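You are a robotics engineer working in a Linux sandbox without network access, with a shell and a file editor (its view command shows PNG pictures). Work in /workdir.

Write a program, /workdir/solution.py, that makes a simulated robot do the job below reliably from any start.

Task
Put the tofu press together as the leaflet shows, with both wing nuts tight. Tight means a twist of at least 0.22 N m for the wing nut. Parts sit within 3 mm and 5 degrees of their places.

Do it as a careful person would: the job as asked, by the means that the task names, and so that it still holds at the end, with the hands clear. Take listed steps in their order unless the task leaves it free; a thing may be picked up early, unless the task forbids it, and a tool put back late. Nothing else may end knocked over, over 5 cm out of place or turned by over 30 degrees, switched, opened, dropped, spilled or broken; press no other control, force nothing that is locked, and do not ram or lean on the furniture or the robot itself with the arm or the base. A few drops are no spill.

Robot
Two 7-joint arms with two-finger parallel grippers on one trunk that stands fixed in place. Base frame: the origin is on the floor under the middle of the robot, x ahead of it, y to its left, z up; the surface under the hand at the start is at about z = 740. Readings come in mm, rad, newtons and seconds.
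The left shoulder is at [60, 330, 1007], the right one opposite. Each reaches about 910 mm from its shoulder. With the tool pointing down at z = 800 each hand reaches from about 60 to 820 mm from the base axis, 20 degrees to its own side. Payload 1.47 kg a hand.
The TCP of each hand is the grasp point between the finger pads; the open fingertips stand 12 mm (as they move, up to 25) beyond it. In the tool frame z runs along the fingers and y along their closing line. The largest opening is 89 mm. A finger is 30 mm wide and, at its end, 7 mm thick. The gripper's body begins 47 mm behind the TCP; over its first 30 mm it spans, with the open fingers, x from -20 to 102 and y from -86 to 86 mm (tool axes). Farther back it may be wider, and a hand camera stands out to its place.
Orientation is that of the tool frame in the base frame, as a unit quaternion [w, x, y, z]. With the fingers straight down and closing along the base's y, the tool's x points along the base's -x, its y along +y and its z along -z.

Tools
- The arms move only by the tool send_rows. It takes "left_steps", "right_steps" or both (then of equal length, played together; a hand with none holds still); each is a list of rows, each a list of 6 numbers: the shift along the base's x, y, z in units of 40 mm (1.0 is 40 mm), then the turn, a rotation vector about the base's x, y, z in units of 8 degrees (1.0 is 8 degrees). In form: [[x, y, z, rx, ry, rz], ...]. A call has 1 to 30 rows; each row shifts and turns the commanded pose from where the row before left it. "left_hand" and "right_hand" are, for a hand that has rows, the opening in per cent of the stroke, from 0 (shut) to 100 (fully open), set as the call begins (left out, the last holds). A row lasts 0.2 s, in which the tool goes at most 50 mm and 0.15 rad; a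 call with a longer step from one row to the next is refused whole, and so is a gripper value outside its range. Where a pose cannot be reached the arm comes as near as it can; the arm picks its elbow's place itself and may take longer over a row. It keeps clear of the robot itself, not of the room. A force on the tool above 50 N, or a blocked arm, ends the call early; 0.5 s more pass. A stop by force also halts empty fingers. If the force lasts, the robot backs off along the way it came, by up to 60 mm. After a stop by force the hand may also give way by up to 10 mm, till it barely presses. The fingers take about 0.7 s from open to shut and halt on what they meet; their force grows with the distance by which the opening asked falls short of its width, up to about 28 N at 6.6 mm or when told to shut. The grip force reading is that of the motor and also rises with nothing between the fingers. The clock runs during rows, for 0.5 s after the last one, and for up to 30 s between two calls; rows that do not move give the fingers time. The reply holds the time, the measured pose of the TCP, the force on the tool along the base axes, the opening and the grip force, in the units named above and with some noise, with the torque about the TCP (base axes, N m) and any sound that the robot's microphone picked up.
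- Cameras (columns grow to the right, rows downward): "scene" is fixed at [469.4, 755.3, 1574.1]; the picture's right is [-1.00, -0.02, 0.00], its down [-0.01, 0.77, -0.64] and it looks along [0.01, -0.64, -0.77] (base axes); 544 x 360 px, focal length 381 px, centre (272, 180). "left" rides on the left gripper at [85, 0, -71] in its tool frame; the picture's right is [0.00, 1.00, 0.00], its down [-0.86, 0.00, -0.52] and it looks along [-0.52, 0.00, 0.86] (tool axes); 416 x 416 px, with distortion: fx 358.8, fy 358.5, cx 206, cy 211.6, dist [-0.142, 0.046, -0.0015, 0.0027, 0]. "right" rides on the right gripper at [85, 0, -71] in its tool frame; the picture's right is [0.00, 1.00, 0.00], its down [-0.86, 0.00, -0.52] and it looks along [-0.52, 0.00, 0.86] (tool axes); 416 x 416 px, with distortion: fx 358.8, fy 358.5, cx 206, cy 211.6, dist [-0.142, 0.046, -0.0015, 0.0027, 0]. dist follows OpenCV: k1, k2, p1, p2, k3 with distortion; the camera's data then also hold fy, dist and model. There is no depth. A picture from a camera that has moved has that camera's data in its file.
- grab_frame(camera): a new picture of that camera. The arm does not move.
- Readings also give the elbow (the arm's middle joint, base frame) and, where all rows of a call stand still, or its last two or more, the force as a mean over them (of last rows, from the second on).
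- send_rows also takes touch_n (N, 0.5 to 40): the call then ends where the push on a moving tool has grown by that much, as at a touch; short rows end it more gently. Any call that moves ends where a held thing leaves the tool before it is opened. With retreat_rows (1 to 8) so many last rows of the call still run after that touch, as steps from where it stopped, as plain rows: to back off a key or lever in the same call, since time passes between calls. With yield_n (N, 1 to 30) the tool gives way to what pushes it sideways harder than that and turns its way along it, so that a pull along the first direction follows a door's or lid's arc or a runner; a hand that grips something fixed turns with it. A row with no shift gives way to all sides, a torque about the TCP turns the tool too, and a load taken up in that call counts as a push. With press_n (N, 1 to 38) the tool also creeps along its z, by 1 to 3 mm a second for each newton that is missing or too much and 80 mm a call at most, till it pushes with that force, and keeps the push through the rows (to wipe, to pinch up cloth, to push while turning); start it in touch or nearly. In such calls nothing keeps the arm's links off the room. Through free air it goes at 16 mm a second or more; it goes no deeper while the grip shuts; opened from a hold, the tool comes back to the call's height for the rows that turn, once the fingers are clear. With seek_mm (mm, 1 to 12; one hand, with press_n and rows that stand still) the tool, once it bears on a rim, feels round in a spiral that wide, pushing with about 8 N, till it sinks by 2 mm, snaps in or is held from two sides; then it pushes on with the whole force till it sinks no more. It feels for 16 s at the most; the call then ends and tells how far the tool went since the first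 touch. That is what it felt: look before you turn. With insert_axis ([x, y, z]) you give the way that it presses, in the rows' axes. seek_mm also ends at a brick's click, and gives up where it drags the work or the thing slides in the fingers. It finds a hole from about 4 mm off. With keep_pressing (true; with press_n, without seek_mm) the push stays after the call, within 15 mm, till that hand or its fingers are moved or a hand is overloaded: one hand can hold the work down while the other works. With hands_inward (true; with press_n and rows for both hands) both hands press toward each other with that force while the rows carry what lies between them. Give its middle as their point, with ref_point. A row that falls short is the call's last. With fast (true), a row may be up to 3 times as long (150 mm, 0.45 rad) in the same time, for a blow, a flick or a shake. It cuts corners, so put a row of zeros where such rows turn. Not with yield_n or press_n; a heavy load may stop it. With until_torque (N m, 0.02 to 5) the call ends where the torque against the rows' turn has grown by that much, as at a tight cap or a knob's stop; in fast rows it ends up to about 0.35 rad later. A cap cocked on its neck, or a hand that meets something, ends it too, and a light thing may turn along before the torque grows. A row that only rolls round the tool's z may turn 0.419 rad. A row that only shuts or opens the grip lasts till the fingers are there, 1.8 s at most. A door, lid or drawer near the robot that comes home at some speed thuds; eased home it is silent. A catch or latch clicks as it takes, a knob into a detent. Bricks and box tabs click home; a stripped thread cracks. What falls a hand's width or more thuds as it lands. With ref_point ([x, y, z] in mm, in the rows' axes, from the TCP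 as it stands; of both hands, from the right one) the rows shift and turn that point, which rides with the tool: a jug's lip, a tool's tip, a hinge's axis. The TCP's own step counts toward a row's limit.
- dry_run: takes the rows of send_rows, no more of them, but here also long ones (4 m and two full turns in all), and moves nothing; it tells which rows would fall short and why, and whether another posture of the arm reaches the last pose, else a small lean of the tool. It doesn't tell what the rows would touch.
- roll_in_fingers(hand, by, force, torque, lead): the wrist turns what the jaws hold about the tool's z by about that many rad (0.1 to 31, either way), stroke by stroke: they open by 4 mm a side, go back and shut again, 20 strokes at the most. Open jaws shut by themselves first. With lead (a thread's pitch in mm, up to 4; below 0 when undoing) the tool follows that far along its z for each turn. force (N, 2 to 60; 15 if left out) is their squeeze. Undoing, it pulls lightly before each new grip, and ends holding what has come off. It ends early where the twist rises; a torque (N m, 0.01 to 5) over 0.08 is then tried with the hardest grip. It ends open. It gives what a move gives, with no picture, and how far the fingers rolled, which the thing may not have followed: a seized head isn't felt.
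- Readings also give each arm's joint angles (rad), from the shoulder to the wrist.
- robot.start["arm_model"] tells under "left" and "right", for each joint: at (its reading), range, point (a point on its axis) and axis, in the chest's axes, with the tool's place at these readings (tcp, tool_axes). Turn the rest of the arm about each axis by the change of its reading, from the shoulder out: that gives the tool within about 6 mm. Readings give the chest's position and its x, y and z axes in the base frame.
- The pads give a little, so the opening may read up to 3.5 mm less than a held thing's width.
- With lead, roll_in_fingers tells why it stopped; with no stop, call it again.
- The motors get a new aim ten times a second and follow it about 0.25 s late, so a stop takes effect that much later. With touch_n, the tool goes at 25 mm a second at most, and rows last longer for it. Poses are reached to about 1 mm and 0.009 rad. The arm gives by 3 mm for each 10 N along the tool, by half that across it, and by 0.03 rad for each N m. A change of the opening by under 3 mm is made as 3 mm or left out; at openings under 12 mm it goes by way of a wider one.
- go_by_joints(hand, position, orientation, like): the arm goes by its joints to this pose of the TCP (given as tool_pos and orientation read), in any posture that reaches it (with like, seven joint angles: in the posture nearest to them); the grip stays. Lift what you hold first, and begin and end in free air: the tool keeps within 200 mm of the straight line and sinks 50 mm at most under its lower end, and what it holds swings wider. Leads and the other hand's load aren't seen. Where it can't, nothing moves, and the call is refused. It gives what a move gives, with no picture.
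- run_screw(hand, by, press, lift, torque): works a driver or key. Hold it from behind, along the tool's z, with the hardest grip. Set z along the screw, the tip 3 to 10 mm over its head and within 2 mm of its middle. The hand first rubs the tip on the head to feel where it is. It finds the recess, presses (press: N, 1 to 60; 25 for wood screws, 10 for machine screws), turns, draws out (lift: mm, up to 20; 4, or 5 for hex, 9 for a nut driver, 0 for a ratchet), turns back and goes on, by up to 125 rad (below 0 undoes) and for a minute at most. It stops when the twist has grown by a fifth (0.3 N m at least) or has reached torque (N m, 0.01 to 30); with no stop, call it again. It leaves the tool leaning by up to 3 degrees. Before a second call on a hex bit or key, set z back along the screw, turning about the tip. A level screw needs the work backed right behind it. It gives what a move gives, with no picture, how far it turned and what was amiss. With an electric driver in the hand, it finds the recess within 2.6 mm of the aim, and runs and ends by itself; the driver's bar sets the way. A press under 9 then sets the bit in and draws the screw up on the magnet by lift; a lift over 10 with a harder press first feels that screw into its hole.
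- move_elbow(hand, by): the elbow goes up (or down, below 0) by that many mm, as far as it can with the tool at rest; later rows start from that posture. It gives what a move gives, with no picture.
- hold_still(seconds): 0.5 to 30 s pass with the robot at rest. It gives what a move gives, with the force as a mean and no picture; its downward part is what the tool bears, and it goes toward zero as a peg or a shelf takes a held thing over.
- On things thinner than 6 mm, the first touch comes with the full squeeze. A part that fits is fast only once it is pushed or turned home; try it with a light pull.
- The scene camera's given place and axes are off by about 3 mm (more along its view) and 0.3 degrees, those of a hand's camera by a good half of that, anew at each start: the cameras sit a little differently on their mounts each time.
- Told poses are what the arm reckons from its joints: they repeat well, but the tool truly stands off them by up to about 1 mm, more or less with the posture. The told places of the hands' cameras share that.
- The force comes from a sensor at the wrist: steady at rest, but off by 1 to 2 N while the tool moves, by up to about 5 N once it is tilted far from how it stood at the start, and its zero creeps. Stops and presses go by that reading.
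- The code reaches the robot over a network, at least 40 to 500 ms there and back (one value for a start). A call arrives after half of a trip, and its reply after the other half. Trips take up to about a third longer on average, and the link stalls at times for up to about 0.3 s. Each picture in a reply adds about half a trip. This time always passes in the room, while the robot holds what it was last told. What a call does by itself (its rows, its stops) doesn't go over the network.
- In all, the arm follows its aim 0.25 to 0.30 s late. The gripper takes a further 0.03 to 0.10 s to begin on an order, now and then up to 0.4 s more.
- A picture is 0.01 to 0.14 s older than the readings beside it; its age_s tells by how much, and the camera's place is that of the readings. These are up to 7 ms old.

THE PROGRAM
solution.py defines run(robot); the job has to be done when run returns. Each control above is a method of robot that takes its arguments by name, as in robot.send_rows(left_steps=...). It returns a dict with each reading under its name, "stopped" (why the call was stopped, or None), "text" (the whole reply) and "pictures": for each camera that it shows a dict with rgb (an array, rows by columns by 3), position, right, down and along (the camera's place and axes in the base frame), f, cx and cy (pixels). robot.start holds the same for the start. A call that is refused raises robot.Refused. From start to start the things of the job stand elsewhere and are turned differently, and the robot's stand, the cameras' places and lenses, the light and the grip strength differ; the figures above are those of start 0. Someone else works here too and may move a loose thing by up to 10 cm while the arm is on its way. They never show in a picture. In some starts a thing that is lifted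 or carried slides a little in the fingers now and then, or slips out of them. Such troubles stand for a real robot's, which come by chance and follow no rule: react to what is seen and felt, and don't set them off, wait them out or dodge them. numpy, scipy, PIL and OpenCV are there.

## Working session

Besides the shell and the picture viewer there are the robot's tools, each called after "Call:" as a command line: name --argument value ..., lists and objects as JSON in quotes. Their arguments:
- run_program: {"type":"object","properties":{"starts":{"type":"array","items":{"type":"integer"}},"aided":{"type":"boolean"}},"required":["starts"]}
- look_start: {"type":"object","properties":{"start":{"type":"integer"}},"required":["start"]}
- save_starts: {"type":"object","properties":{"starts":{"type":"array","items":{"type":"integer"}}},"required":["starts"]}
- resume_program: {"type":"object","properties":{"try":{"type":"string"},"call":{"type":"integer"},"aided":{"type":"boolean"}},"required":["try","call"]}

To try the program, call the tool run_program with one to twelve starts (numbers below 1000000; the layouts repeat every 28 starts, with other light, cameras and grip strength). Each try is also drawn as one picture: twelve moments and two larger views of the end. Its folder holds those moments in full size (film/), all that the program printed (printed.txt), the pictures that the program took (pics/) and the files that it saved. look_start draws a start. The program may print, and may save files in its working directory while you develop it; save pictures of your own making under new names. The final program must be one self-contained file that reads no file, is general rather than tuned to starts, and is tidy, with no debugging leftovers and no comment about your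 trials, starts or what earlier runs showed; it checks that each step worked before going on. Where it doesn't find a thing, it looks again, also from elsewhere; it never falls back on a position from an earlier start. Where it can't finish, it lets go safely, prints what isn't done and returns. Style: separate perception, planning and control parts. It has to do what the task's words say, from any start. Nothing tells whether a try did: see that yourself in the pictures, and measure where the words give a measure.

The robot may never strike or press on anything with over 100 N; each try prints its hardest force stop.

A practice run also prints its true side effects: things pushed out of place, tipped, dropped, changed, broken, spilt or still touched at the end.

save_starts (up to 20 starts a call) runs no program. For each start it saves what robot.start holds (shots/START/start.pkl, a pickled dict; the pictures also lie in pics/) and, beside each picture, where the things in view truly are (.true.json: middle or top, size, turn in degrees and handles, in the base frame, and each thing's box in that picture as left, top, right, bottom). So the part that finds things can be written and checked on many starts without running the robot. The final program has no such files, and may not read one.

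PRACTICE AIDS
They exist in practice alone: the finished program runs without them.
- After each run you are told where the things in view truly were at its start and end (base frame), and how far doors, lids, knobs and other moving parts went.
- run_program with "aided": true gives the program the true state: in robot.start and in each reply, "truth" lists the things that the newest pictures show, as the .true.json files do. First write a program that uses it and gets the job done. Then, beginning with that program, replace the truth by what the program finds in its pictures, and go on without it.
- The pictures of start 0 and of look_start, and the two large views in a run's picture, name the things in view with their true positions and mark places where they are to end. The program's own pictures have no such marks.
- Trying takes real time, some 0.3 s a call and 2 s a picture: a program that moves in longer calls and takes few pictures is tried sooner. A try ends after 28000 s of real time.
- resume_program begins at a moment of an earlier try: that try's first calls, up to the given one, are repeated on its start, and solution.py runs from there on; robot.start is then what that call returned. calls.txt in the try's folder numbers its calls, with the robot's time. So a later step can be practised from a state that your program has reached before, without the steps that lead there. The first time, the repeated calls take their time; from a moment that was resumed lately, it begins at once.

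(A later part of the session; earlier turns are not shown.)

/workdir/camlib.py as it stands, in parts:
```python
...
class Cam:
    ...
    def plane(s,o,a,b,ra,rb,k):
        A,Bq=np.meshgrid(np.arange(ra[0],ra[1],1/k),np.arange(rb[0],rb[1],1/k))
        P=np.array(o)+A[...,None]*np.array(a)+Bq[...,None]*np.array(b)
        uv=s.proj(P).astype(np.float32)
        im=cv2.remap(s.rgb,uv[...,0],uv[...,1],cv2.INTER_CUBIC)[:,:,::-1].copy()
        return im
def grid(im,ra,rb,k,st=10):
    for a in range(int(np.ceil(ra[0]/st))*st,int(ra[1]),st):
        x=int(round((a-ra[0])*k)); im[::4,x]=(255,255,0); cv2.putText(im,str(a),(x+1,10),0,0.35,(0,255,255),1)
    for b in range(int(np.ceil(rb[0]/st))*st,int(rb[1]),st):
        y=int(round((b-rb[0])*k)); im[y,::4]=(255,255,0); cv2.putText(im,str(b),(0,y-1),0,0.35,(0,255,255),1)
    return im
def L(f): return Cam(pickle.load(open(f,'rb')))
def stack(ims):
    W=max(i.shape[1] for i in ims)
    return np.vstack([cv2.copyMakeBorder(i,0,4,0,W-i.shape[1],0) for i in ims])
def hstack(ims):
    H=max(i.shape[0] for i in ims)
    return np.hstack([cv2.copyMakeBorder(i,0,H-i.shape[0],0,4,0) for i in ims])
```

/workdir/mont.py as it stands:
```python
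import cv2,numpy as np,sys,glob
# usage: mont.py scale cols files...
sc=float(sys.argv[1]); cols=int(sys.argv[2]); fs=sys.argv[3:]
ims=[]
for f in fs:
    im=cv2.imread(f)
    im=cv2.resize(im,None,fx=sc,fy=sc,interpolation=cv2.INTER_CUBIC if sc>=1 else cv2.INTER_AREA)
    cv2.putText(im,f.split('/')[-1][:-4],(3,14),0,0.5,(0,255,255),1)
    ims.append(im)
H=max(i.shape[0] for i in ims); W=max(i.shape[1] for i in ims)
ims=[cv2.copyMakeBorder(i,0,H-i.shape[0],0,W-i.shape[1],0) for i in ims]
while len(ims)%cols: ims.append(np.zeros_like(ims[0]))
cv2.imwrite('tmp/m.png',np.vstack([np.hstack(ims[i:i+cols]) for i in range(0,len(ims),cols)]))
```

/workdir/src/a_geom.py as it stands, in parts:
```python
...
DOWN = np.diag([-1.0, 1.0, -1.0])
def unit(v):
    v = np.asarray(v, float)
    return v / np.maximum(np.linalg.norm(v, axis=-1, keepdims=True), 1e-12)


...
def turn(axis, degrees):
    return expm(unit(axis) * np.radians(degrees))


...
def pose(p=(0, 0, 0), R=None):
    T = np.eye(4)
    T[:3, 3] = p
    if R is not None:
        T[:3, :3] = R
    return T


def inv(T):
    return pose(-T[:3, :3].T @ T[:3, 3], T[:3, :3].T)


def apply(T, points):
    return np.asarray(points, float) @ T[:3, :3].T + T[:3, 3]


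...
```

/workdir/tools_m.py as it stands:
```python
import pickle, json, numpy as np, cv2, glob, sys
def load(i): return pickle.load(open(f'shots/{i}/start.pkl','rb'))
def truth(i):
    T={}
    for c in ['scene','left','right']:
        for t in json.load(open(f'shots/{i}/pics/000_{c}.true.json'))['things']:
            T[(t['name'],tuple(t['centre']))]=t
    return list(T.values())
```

Call:
run_program --starts '[1]'

```text
start 1: the program ran to its end; ended at 242 s after 129 calls; force stops 0; side effects: none; picture: runs/006_start1/film.png
truly, at the start (base frame, mm): drain plate middle [405.0, 445.0, 765.0], turned -90.0 degrees; long wall middle [495.0, 445.0, 788.0], turned -90.0 degrees; long wall middle [575.0, 445.0, 788.0], turned -90.0 degrees; short wall middle [425.0, -95.0, 780.0], turned -90.0 degrees; short wall middle [500.0, -95.0, 780.0], turned -90.0 degrees; short wall middle [575.0, -95.0, 780.0], turned -90.0 degrees; pressing lid middle [333.0, -249.0, 791.0], turned -150.0 degrees; pressing lid middle [578.0, -242.0, 791.0], turned 50.0 degrees; press bar middle [575.0, 150.0, 763.0], turned -90.0 degrees; nylon washer middle [313.0, 419.0, 758.0], turned -109.0 degrees; nylon washer middle [344.0, 331.0, 758.0], turned 9.0 degrees; wing nut middle [439.0, -184.0, 762.0], turned 166.0 degrees; wing nut middle [355.0, -150.0, 765.0], turned -90.0 degrees; press base middle [450.0, 150.0, 823.0], turned -90.0 degrees; tofu press board middle [450.0, 150.0, 753.0], turned -90.0 degrees
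truly, at the end (base frame, mm): drain plate middle [405.0, 445.0, 765.0], turned -90.0 degrees; long wall middle [495.0, 445.0, 788.0], turned -90.0 degrees; long wall middle [575.0, 445.0, 788.0], turned -90.0 degrees; short wall middle [425.0, -95.0, 780.0], turned -90.0 degrees; short wall middle [500.0, -95.0, 780.0], turned -90.0 degrees; short wall middle [575.0, -95.0, 780.0], turned -90.0 degrees; pressing lid middle [333.0, -249.0, 791.0], turned -150.0 degrees; pressing lid middle [578.0, -242.0, 791.0], turned 50.0 degrees; press bar middle [575.0, 150.0, 763.0], turned -90.0 degrees; nylon washer middle [313.0, 419.0, 758.0], turned -109.0 degrees; nylon washer middle [344.0, 331.0, 758.0], turned 9.0 degrees; wing nut middle [439.0, -184.0, 762.0], turned 166.0 degrees; wing nut middle [355.0, -150.0, 765.0], turned -90.0 degrees; press base middle [450.0, 150.0, 823.0], turned -90.0 degrees; tofu press board middle [450.0, 150.0, 753.0], turned -90.0 degrees
 853.] err [-0.4 -0.2 -0.2] [ 0.2  0.  -0.1] None q [ 0.2 -0.4  0.1  2.8  0.6  0.7  1.4] F [-0.4, 0.2, 0.7]
right [ 444. -166.  853.] err [-1.1 -0.4  1. ] [ 0.1 -0.1 -0.3] None q [ 0.1  0.2  0.5  2.2 -0.4  1.1  2.6] F [-0.2, 0.2, 0.5]
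right [ 430. -219.  857.] err [-1.2  0.2 -0. ] [-0.1  0.3 -0.2] None q [ 0.  -0.2  0.2  2.6  0.3  0.7  1.8] F [0.1, 0.2, 0.4]
right [ 556. -268.  917.] err [-0.6 -0.   0.1] [-0.2 -0.2  0.2] None q [-0.1  0.2  0.2  2.  -0.   1.   2.4] F [-0.3, 0.0, 0.3]
right [ 552. -220.  917.] err [-0.1 -0.5 -0.8] [-0.3 -0.  -0.2] None q [-0.2  0.2  0.4  2.  -0.1  1.  -2.1] F [0.0, 0.0, 0.5]
right [ 592. -225.  919.] err [-0.3  0.5  0.5] [0.  0.1 0.2] None q [ 0.4  0.6 -0.1  1.3 -0.2  1.6  2.6] F [-0.3, -0.1, 0.7]
right [ 524. -306.  890.] err [-0.6  0.5  0.4] [ 0.2  0.1 -0. ] None q [ 0.2 -0.  -0.2  2.4  0.6  0.6  1.7] F [-0.4, 0.5, 0.1]
right [ 523. -306. 1011.] err [0.7 0.1 0.2] [ 0.   0.  -0.1] None q [ 0.1 -0.2 -0.2  2.3  0.4  0.9  2. ] F [-0.1, -0.2, -0.1]
left [ 430.  150. 1050.] err [-0.7 -0.3  0.7] [ 0.2 -0.1  0.1] None q [-0.2 -0.3  0.6  2.   0.2  1.3 -2.8] F [-0.1, 0.2, 0.1]
right [ 430. -145. 1170.] err [-0.7  0.   0.3] [-0.  -0.2  0.2] None q [ 0.3 -0.4 -0.3  2.1  0.9  1.4  1.4] F [-0.7, -0.1, -0.1]
left [ 430.  150. 1050.] err [ 0.1 -0.1 -0.4] [-0.2 -0.5 -0.3] None q [-0.5 -0.4  0.8  2.   0.3  1.4 -1.4] F [-0.1, 0.2, 0.2]
left [ 430.  150. 1050.] err [ 0.3  0.1 -0.4] [ 0.2 -0.2 -0. ] None q [-1.1 -0.9  1.1  2.   0.7  1.6  1.4] F [0.0, 0.2, 0.0]
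right [ 430.  -75. 1139.] err [ 0.2 -0.6 -0.8] [-0.   0.1 -0. ] None q [ 0.4 -0.4 -0.2  2.2  1.   1.2  1.4] F [-0.6, -0.2, -0.1]
time: 241.1
left_tool_pos: [430.2, 149.8, 1049.6]
left_orientation: [0.0, 0.708, 0.707, 0.003]
left_ft_force: [-0.1, 0.3, 0.1]
left_mean force: [-0.08, 0.27, 0.03]
left_ft_torque: [-0.06, -0.03, 0.0]
left_gripper_width: 40.3
left_finger_force: 0.0
left_joint angles: [-1.122, -0.857, 1.079, 1.988, 0.728, 1.628, 1.388]
left_elbow: [13.2, 125.0, 1217.1]
right_tool_pos: [430.2, -75.2, 1138.0]
right_orientation: [0.342, -0.618, 0.62, 0.342]
right_ft_force: [-0.7, -0.3, -0.3]
right_mean force: [-0.62, -0.32, -0.29]
right_ft_torque: [0.02, -0.03, -0.11]
right_gripper_width: 88.8
right_finger_force: 0.1
right_joint angles: [0.386, -0.356, -0.171, 2.21, 1.007, 1.218, 1.447]
right_elbow: [14.1, -358.9, 1300.2]
left joints allow a turn about the tool's z of: [4.887, -1.92]
chest position: [0.2, -0.0, 1006.9]
chest axes: [[1.0, 0.0, 0.0], [0.0, 1.0, 0.0], [0.0, 0.0, 1.0]]
```

```bash
cd /workdir; R=$(ls -d runs/*_start1 | tail -1); echo $R; python3 mont.py 1 4 $R/{b4,b6,b7,l0,s0,n0,n1,n2,m0,m1,d0,d3,g0,g1,g2,g3}.png
```

```text
runs/006_start1
```

View /workdir/tmp/m.png

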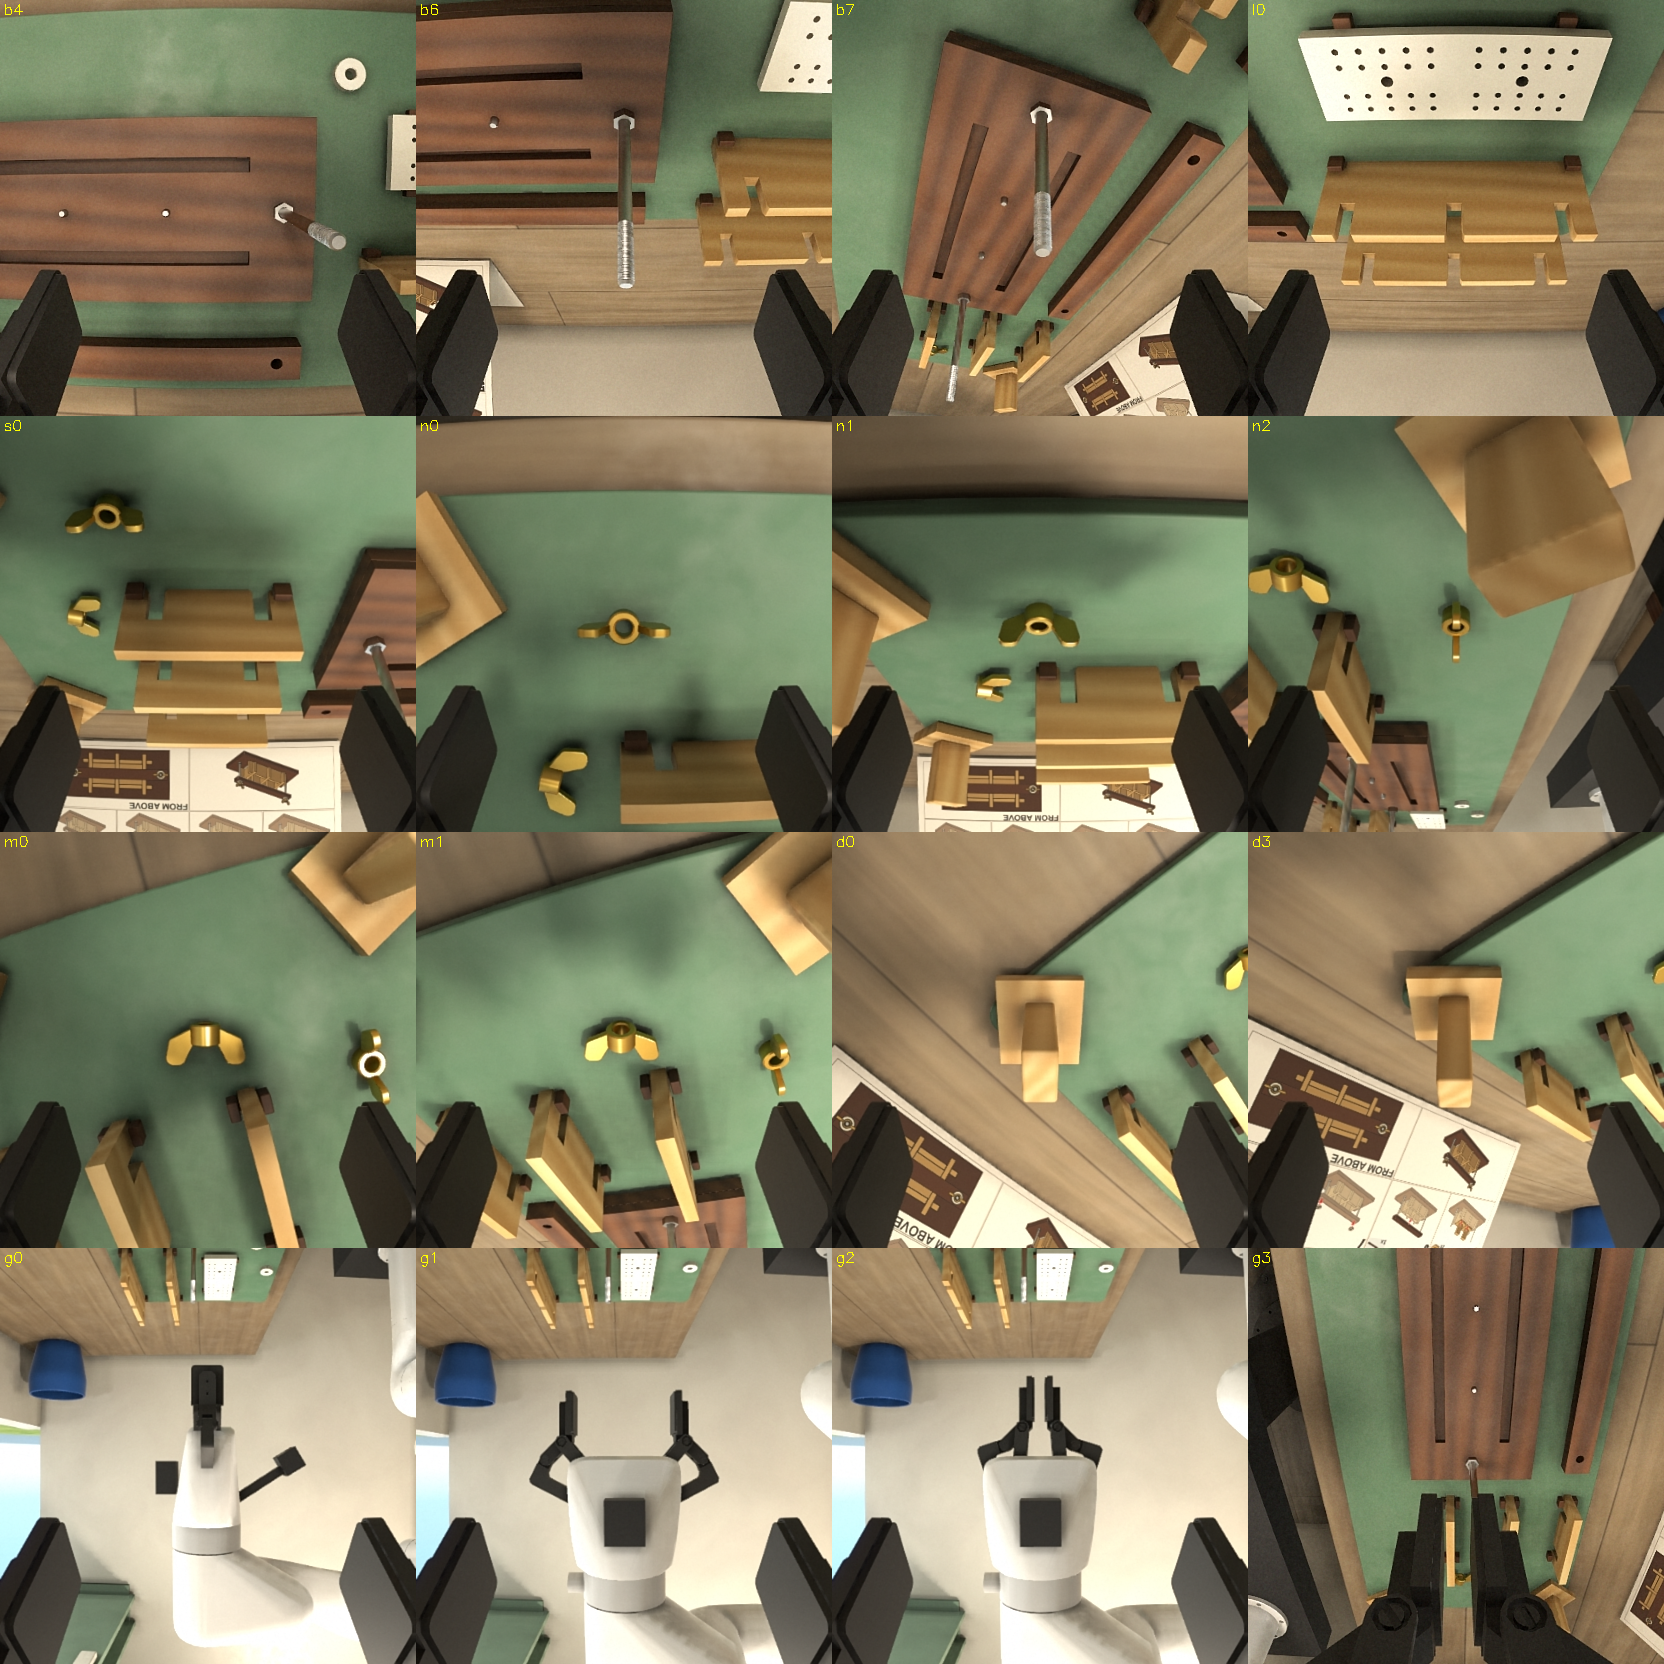

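```bash
cd /workdir; python3 -c "
from camlib import *
R='runs/006_start1/'
def g(n,o,a,b,ra,rb,k,st=10,gam=1):
    im=L(R+n+'.pkl').plane(o,a,b,ra,rb,k); im=(255*(im/255.)**gam).astype(np.uint8)
    return grid(im,ra,rb,k,st)
X,Y,Z=np.eye(3)
o=[430.2,149.8,1049.8]
cv2.imwrite('tmp/m.png',stack([hstack([g('g0',o,-X,-Z,(-70,130),(-200,30),2.6,20,.6),g('g1',o,-X,-Z,(-100,100),(-200,30),2.6,20,.6),g('g2',o,-X,-Z,(-80,80),(-120,30),3.6,10,.5)]),
hstack([g('m0',[439,-184,762],np.array([np.cos(np.radians(166)),np.sin(np.radians(166)),0]),np.array([np.sin(np.radians(166)),-np.cos(np.radians(166)),0]),(-26,26),(-18,18),10,5),g('n0',[355,-150,765],Y,X,(-26,26),(-14,14),10,5),g('b6',[450,275,0],Y,-Z,(-15,15),(-900,-765),3.5,10),g('p0',[405,445,769],Y,X,(-10,90),(-35,35),4.5)])]))
"
```

```text
(no output)
```

View /workdir/tmp/m.png

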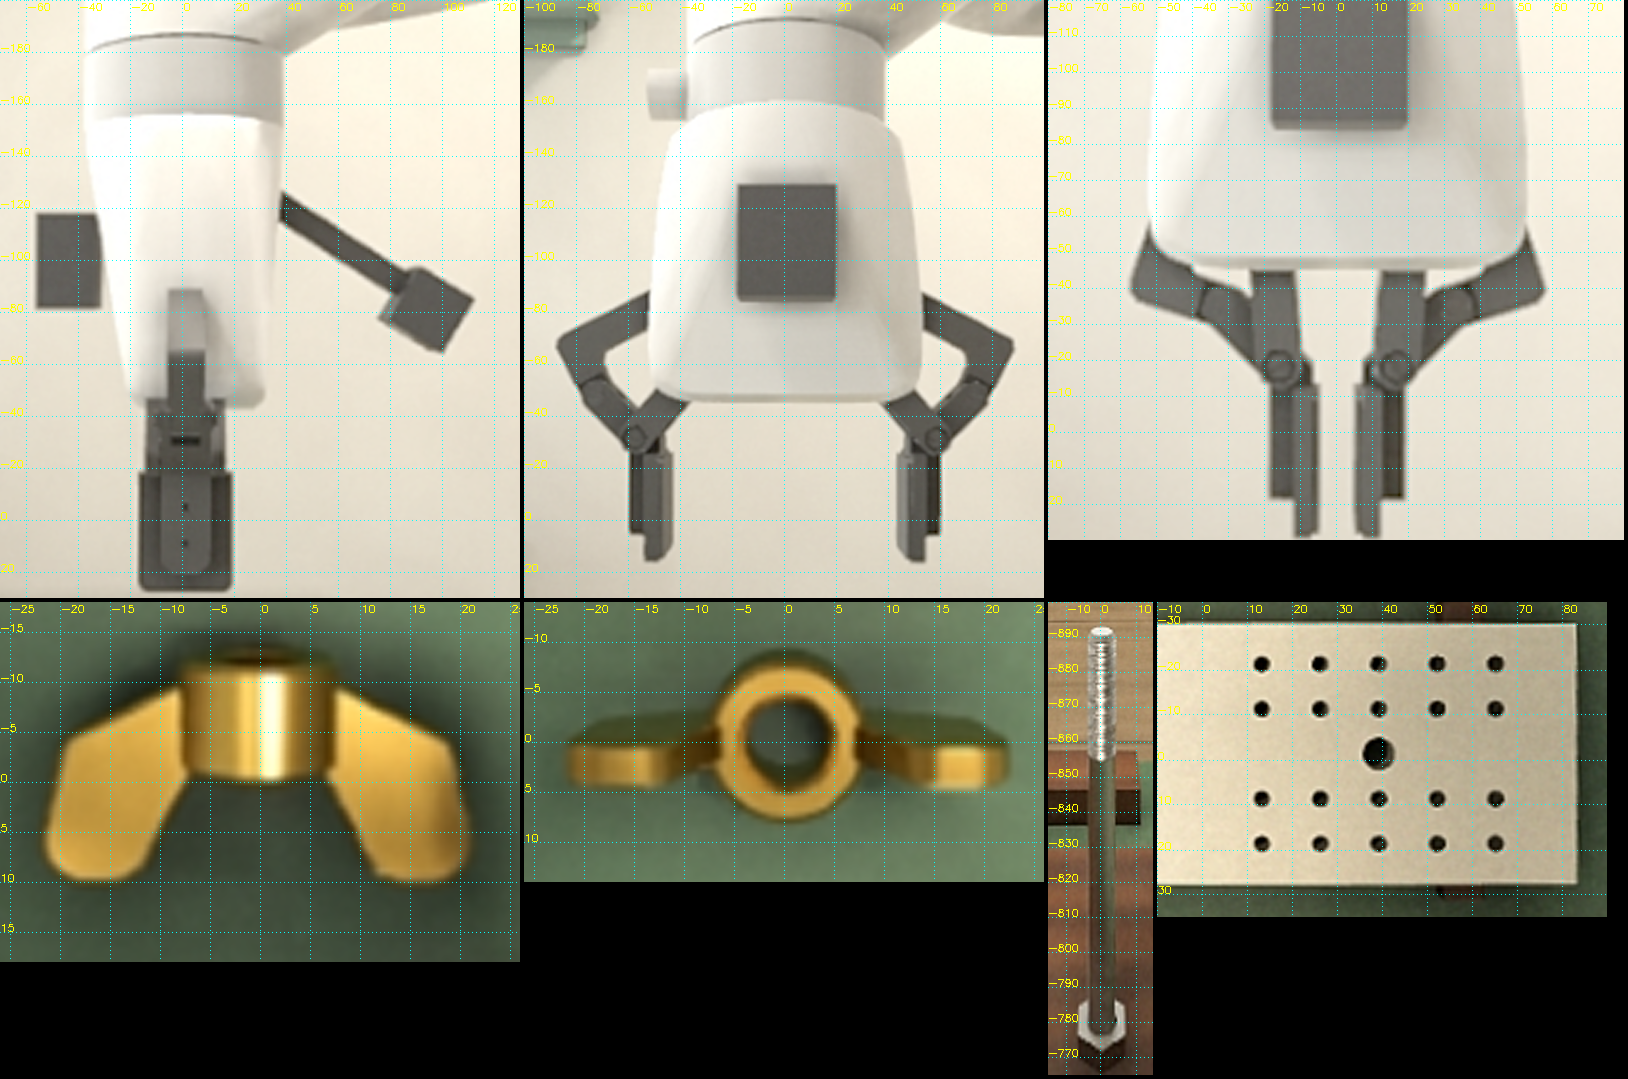

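```bash
cd /workdir
cat > src/b_shapes.py <<'E'
# ======================================================================================
# Models of the kit and of the hand.  A part's x is its long side, its z is up as assembled.
# ======================================================================================
class Shape:
    """A rigid body: boxes that fill it, and points along its edges with the faces that meet there."""

    def __init__(self, colour=None, spacing=3.0):
        self.colour, self.spacing = colour, spacing
        self.frames, self.halves = np.zeros((0, 4, 4)), np.zeros((0, 3))
        self.edge, self.tangent, self.face_a, self.face_b = np.zeros((4, 0, 3))
        self.smooth, self.inner = np.zeros((2, 0), bool)

    def box(self, low, high, frame=np.eye(4)):
        low, high = np.array(low, float), np.array(high, float)
        self.frames = np.append(self.frames, [frame @ pose((low + high) / 2)], 0)
        self.halves = np.append(self.halves, [np.abs(high - low) / 2], 0)
        return self

    def rod(self, radius, low, high, at=(0, 0), n=6):
        a, b = radius * np.cos(np.pi / 2 / n), radius * np.sin(np.pi / 2 / n)
        for i in range(n):
            self.box([-a, -b, low], [a, b, high], pose([*at, 0], turn(Z, 180 * i / n)))
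        return self

    def line(self, a, b, face_a, face_b, smooth=False, inner=False):
        n = max(1, round(np.linalg.norm(b - a) / self.spacing))
        self.edge = np.vstack([self.edge, a + np.outer((np.arange(n) + 0.5) / n, b - a)])
        self.tangent = np.vstack([self.tangent, [unit(b - a)] * n])
        self.face_a = np.vstack([self.face_a, [face_a] * n])
        self.face_b = np.vstack([self.face_b, [face_b] * n])
        self.smooth = np.append(self.smooth, [smooth] * n)
        self.inner = np.append(self.inner, [inner] * n)

    def prism(self, outline, low, high, frame=np.eye(4), taper=1.0, foot=True):
        """The edges of an anticlockwise outline drawn out along the frame's z."""
        outline = np.array(outline, float)
        middle, R = outline.mean(0), frame[:3, :3]
        lower = apply(frame, np.c_[outline, np.full(len(outline), low)])
        upper = apply(frame, np.c_[middle + taper * (outline - middle), np.full(len(outline), high)])
        sides = unit(np.cross(np.roll(lower, -1, 0) - lower, upper - lower))
        for i, side in enumerate(sides):
            j = (i + 1) % len(outline)
            self.line(upper[i], upper[j], R[:, 2], side)
            if foot:
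                self.line(lower[i], lower[j], -R[:, 2], side)
            if np.cross(side, sides[j]) @ R[:, 2] > 0:
                self.line(lower[j], upper[j], side, sides[j], smooth=side @ sides[j] > 0.6)
        return self

    def opening(self, outline, height, facing=1):
        """The rim of a hole or groove in a face that looks up (or down)."""
        rim = np.c_[outline, np.full(len(outline), height)]
        for a, b in zip(rim, np.roll(rim, -1, 0)):
            self.line(a, b, facing * Z, unit(np.cross(Z, b - a)), inner=True)
        return self

    def bore(self, radius, at, low, high):
        rim = circle(radius, at, 12)
        return self.opening(rim, high).opening(rim, low, -1)

    def corners(self):
        signs = np.array(list(itertools.product((-1, 1), repeat=3)))
        return np.array([apply(F, signs * h) for F, h in zip(self.frames, self.halves)])

    def skin(self, spacing):
        """Points all over the boxes."""
        points = []
        for F, h in zip(self.frames, self.halves):
            grid = np.stack(np.meshgrid(*[np.linspace(-e, e, int(2 * e / spacing) + 2) for e in h]), -1).reshape(-1, 3)
            points.append(apply(F, grid[(np.abs(grid) > h - 1e-6).any(1)]))
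        points = np.vstack(points)
        return points[Solids([(self, np.eye(4))]).distance(points) > -0.5]


class Solids:
    """The boxes of several placed shapes, for distances and lines of sight."""

    def __init__(self, placed):
        placed = list(placed)
        frames = np.concatenate([T @ s.frames for s, T in placed] + [np.zeros((0, 4, 4))])
        self.halves = np.concatenate([s.halves for s, _ in placed] + [np.zeros((0, 3))])
        self.R, self.p = frames[:, :3, :3], frames[:, :3, 3]

    def distance(self, points, reach=60.0):
        """Signed distance of each point from the nearest box, counted up to reach."""
        flat = points.reshape(-1, 3)
        best = np.full(len(flat), reach)
        spans = (np.abs(self.R) @ self.halves[..., None])[..., 0] + reach
        near = ((self.p + spans > flat.min(0)) & (self.p - spans < flat.max(0))).all(1)
        for R, p, h in zip(self.R[near], self.p[near], self.halves[near]):
            out = np.abs(R.T @ flat.T - (p @ R)[:, None]) - h[:, None]
            best = np.minimum(best, np.sqrt((np.maximum(out, 0) ** 2).sum(0)) + np.minimum(out.max(0), 0))
        return best.reshape(points.shape[:-1])

    def hides(self, points, eye, grow=0.0, lead=0.4):
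        """Which points lie behind some box as seen from the eye."""
        if not len(self.p) or not len(points):
            return np.zeros(len(points), bool)
        rays = points - eye
        length = np.linalg.norm(rays, axis=1)
        origin = np.einsum("bij,bi->bj", self.R, eye - self.p)[..., None]
        way = self.R.transpose(0, 2, 1) @ (rays / length[:, None]).T
        scale = 1 / np.where(np.abs(way) < 1e-9, 1e-9, way)
        middle, spread = -origin * scale, (self.halves[..., None] + grow) * np.abs(scale)
        enter, leave = (middle - spread).max(1), (middle + spread).min(1)
        return ((enter < leave) & (enter < length - lead) & (leave > 0)).any(0)


def circle(radius, at=(0, 0), n=20):
    a = np.arange(n) * 2 * np.pi / n
    return at + radius / np.cos(np.pi / n) ** 0.7 * np.c_[np.cos(a), np.sin(a)]


def rectangle(a, b, at=(0, 0)):
    return at + np.array([[-a, -b], [a, -b], [a, b], [-a, b]], float)


E
cat > dims.py <<'E'
D=dict(base_t=18,groove_y=35,groove_w=5.5,groove_l=100.5,groove_d=8,pin_x=38.5,pin_h=6,rod_x=125,rod_h=121,rod_r=4,
 plate_hole=3.5,plate_x=38.5,notch_x=77,notch_w=5.5,notch_d=26,ch=1.5,sn_x=35,sn_w=5.5,sn_d=26,lid_t=12,h_x=20,h_y=11,bar_hole=4.7,bar_x=125,w_r=12.5,w_hole=4.5,
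 hub_r=8,hub_t=.88,hub_h=11,n_hole=4.3,wing_t=1.8,base_l=150,base_w=70,lid_x=33,lid_y=29,short_l=57,long_l=100,bar_l=145,bar_w=15,plate_l=83,plate_w=29)
UPRIGHT=pose(R=turn(X,90))
def make(D):
    d=type('d',(),D); S={}
    s=Shape('dark',5).box([-150,-70,-d.base_t],[150,70,0]).prism(rectangle(d.base_l,d.base_w),-d.base_t,0)
    for k in(-1,1):
        s.opening(rectangle(d.groove_l,d.groove_w,(0,k*d.groove_y)),0)
        s.box([k*125-4,-4,0],[k*125+4,4,121])
    S['base']=s
    s=Shape('white',2.0)
    for k in(-1,1):
        s.prism(circle(d.rod_r,(k*d.rod_x,0),12),85,d.rod_h,foot=False).prism(circle(2.5,(k*d.pin_x,0),8),d.pin_h-.1,d.pin_h,foot=False)
    S['rods']=s
    s=Shape('white',4).box([-83,-29,-4],[83,29,4]).prism(rectangle(d.plate_l,d.plate_w),-4,4)
    for k in(-1,1): s.bore(d.plate_hole,(k*d.plate_x,0),-4,4)
    S['plate']=s
    def wall(l,h,xs,w,dep,frame):
        o=[(-l,-h),(l,-h),(l,h)]
        s=Shape('light',3).box([-l,-h,-5],[l,h-dep,5],frame); e=l
        for x in xs:
            o+=[(x+w+d.ch,h),(x+w,h-2*d.ch),(x+w,h-dep),(x-w,h-dep),(x-w,h-2*d.ch),(x-w-d.ch,h)]
            s.box([x+w+.5,h-dep,-5],[e,h,5],frame); e=x-w-.5
        s.box([-l,h-dep,-5],[e,h,5],frame)
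        return s.prism(o+[(-l,h)],-5,5,frame)
    S['long']=wall(d.long_l,34,(d.notch_x,0,-d.notch_x),d.notch_w,d.notch_d,UPRIGHT)
    S['short']=wall(d.short_l,26,(d.sn_x,-d.sn_x),d.sn_w,d.sn_d,inv(UPRIGHT))
    S['lid']=Shape('light',2.5).box([-33,-29,-37],[33,29,d.lid_t-37]).box([-d.h_x,-d.h_y,d.lid_t-37],[d.h_x,d.h_y,37]).prism(rectangle(d.lid_x,d.lid_y),-37,d.lid_t-37).prism(rectangle(d.h_x,d.h_y),d.lid_t-37,37,foot=False)
    s=Shape('dark',4).box([-145,-15,-9],[145,15,9]).prism(rectangle(d.bar_l,d.bar_w),-9,9)
    for k in(-1,1): s.bore(d.bar_hole,(k*d.bar_x,0),-9,9)
    S['bar']=s
    S['washer']=Shape('white',2).rod(12.4,-4,4).prism(circle(d.w_r,n=32),-4,4).bore(d.w_hole,(0,0),-4,4)
    s=Shape('brass',1.5).rod(7,-11,d.hub_h-11,n=4).prism(circle(d.hub_r),-11,d.hub_h-11,taper=d.hub_t).bore(d.n_hole,(0,0),-11,d.hub_h-11)
    for k in(0,180):
        F=pose(R=turn(Z,k))@UPRIGHT
        s.prism([(7,-8.8),(19,-3),(21,7),(20.3,9.6),(18,11),(13.5,11),(11.5,9.8),(7,1)],-d.wing_t,d.wing_t,F)
        s.box([6,-4,-d.wing_t],[19,1,d.wing_t],F).box([12,0,-d.wing_t],[19.6,10,d.wing_t],F)
    S['nut']=s
    return S
def hand_shape(w):
    tip=55*np.sqrt(1-((w/2-9)/55)**2)-30
    s=Shape()
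    for k in(-1,1):
        s.box([-15.5,k*w/2,tip-40],[15.5,k*(w/2+7),tip]).box([-9,k*(w/2+7),tip-45],[9,k*(w/2+14),tip-9])
        s.box([-14,k*(w/2+2),tip-75],[14,k*(w/2+20),tip-39]).box([-8,k*(w/2+20),tip-80],[8,k*(w/2+50),tip-52])
    return s
E
cat > tmp/col.py <<'E'
from tools_m import *
exec(open('src/a_geom.py').read()+open('src/b_shapes.py').read()+open('dims.py').read())
from camlib import Cam
S=make(D)
NM={'drain plate':'plate','long wall':'long','short wall':'short','pressing lid':'lid','press bar':'bar','nylon washer':'washer','wing nut':'nut','press base':'base'}
def tpose(t):
    c=np.array(t['centre'],float); R=turn(Z,t['yaw'])
    if t['name']=='press base': c[2]=772
    if t['tilt']==90: R=R@turn(X,90)
    return pose(c,R)
if __name__=='__main__':
    import glob
    ims=[]
    for i in range(28):
        for h in ('left','right'):
            im=load(i)['pictures'][h]['rgb']; ims.append(cv2.resize(im,(200,200),interpolation=cv2.INTER_AREA))
    cv2.imwrite('tmp/m.png',np.vstack([np.hstack(ims[i:i+8]) for i in range(0,56,8)])[:,:,::-1])
E
PYTHONPATH=. python3 tmp/col.py
```

```text
Traceback (most recent call last):
  File "/workdir/tmp/col.py", line 1, in <module>
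    from tools_m import *
  File "/workdir/tools_m.py", line 1, in <module>
    import pickle, json, numpy as np, cv2, glob, sys
ModuleNotFoundError: No module named 'cv2'
```

View /workdir/tmp/m.png

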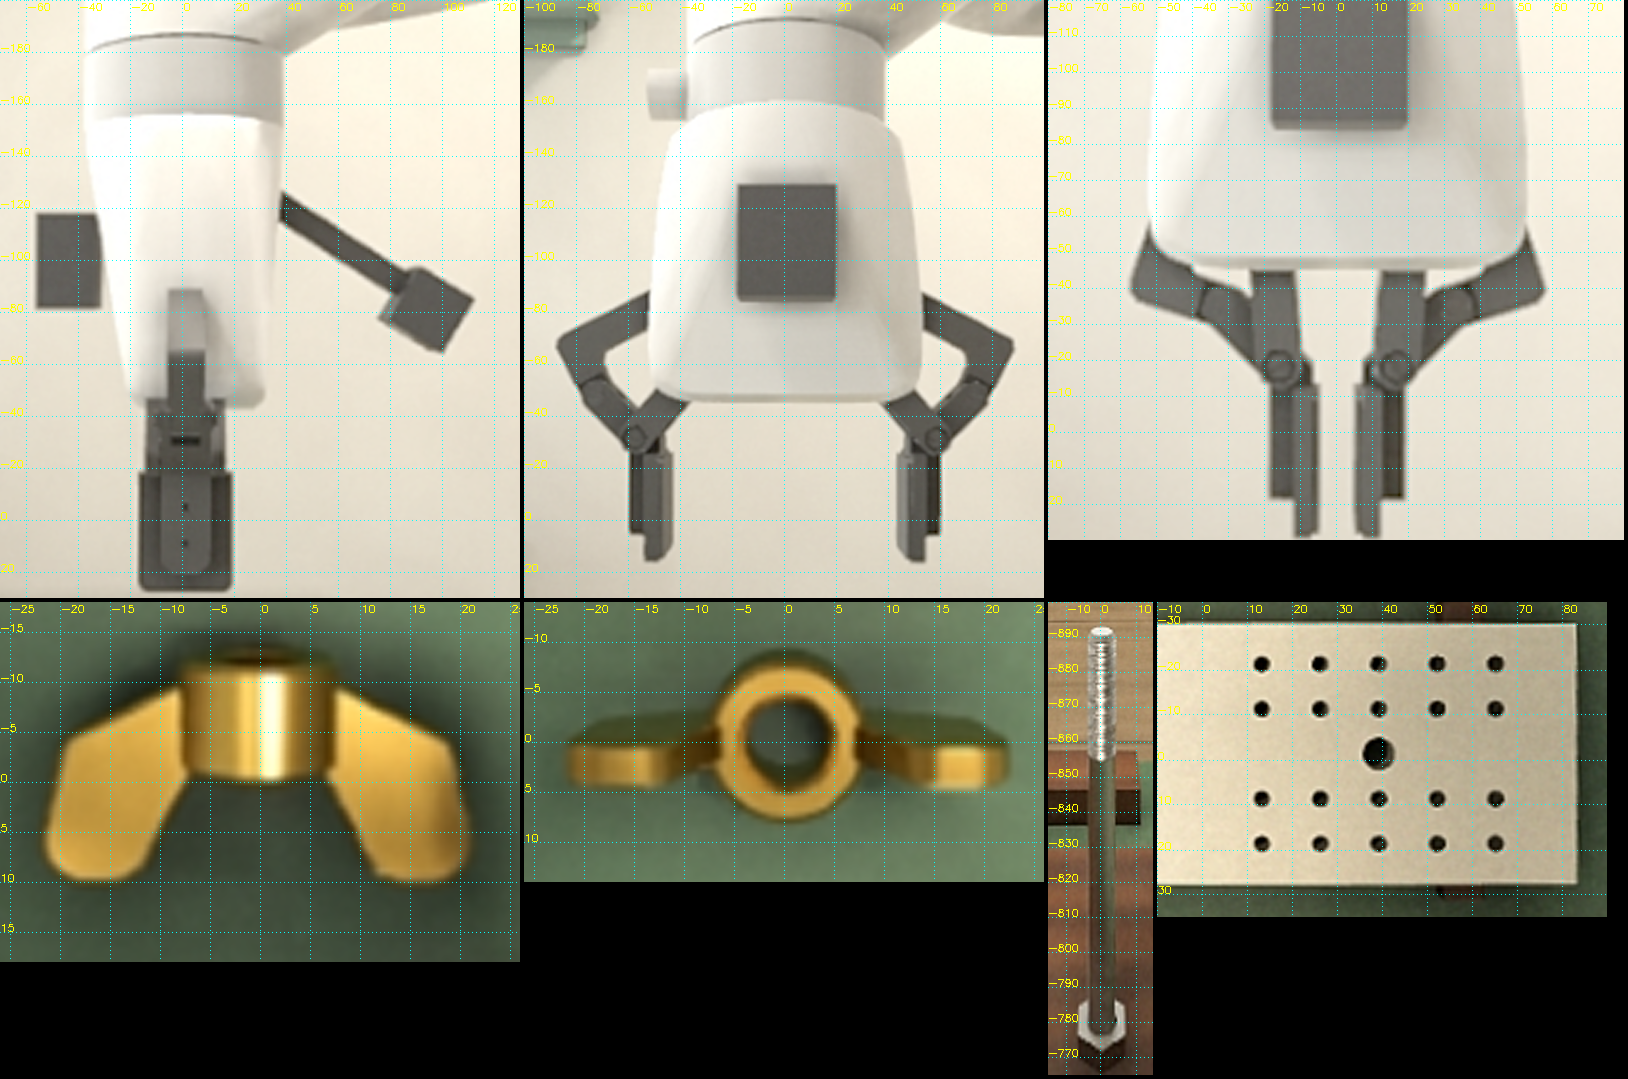

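```bash
cd /workdir; mv tmp/col.py col.py; sed -i 's/(200,200)/(140,140)/' col.py; python3 col.py && echo ok
```

```text
ok
```

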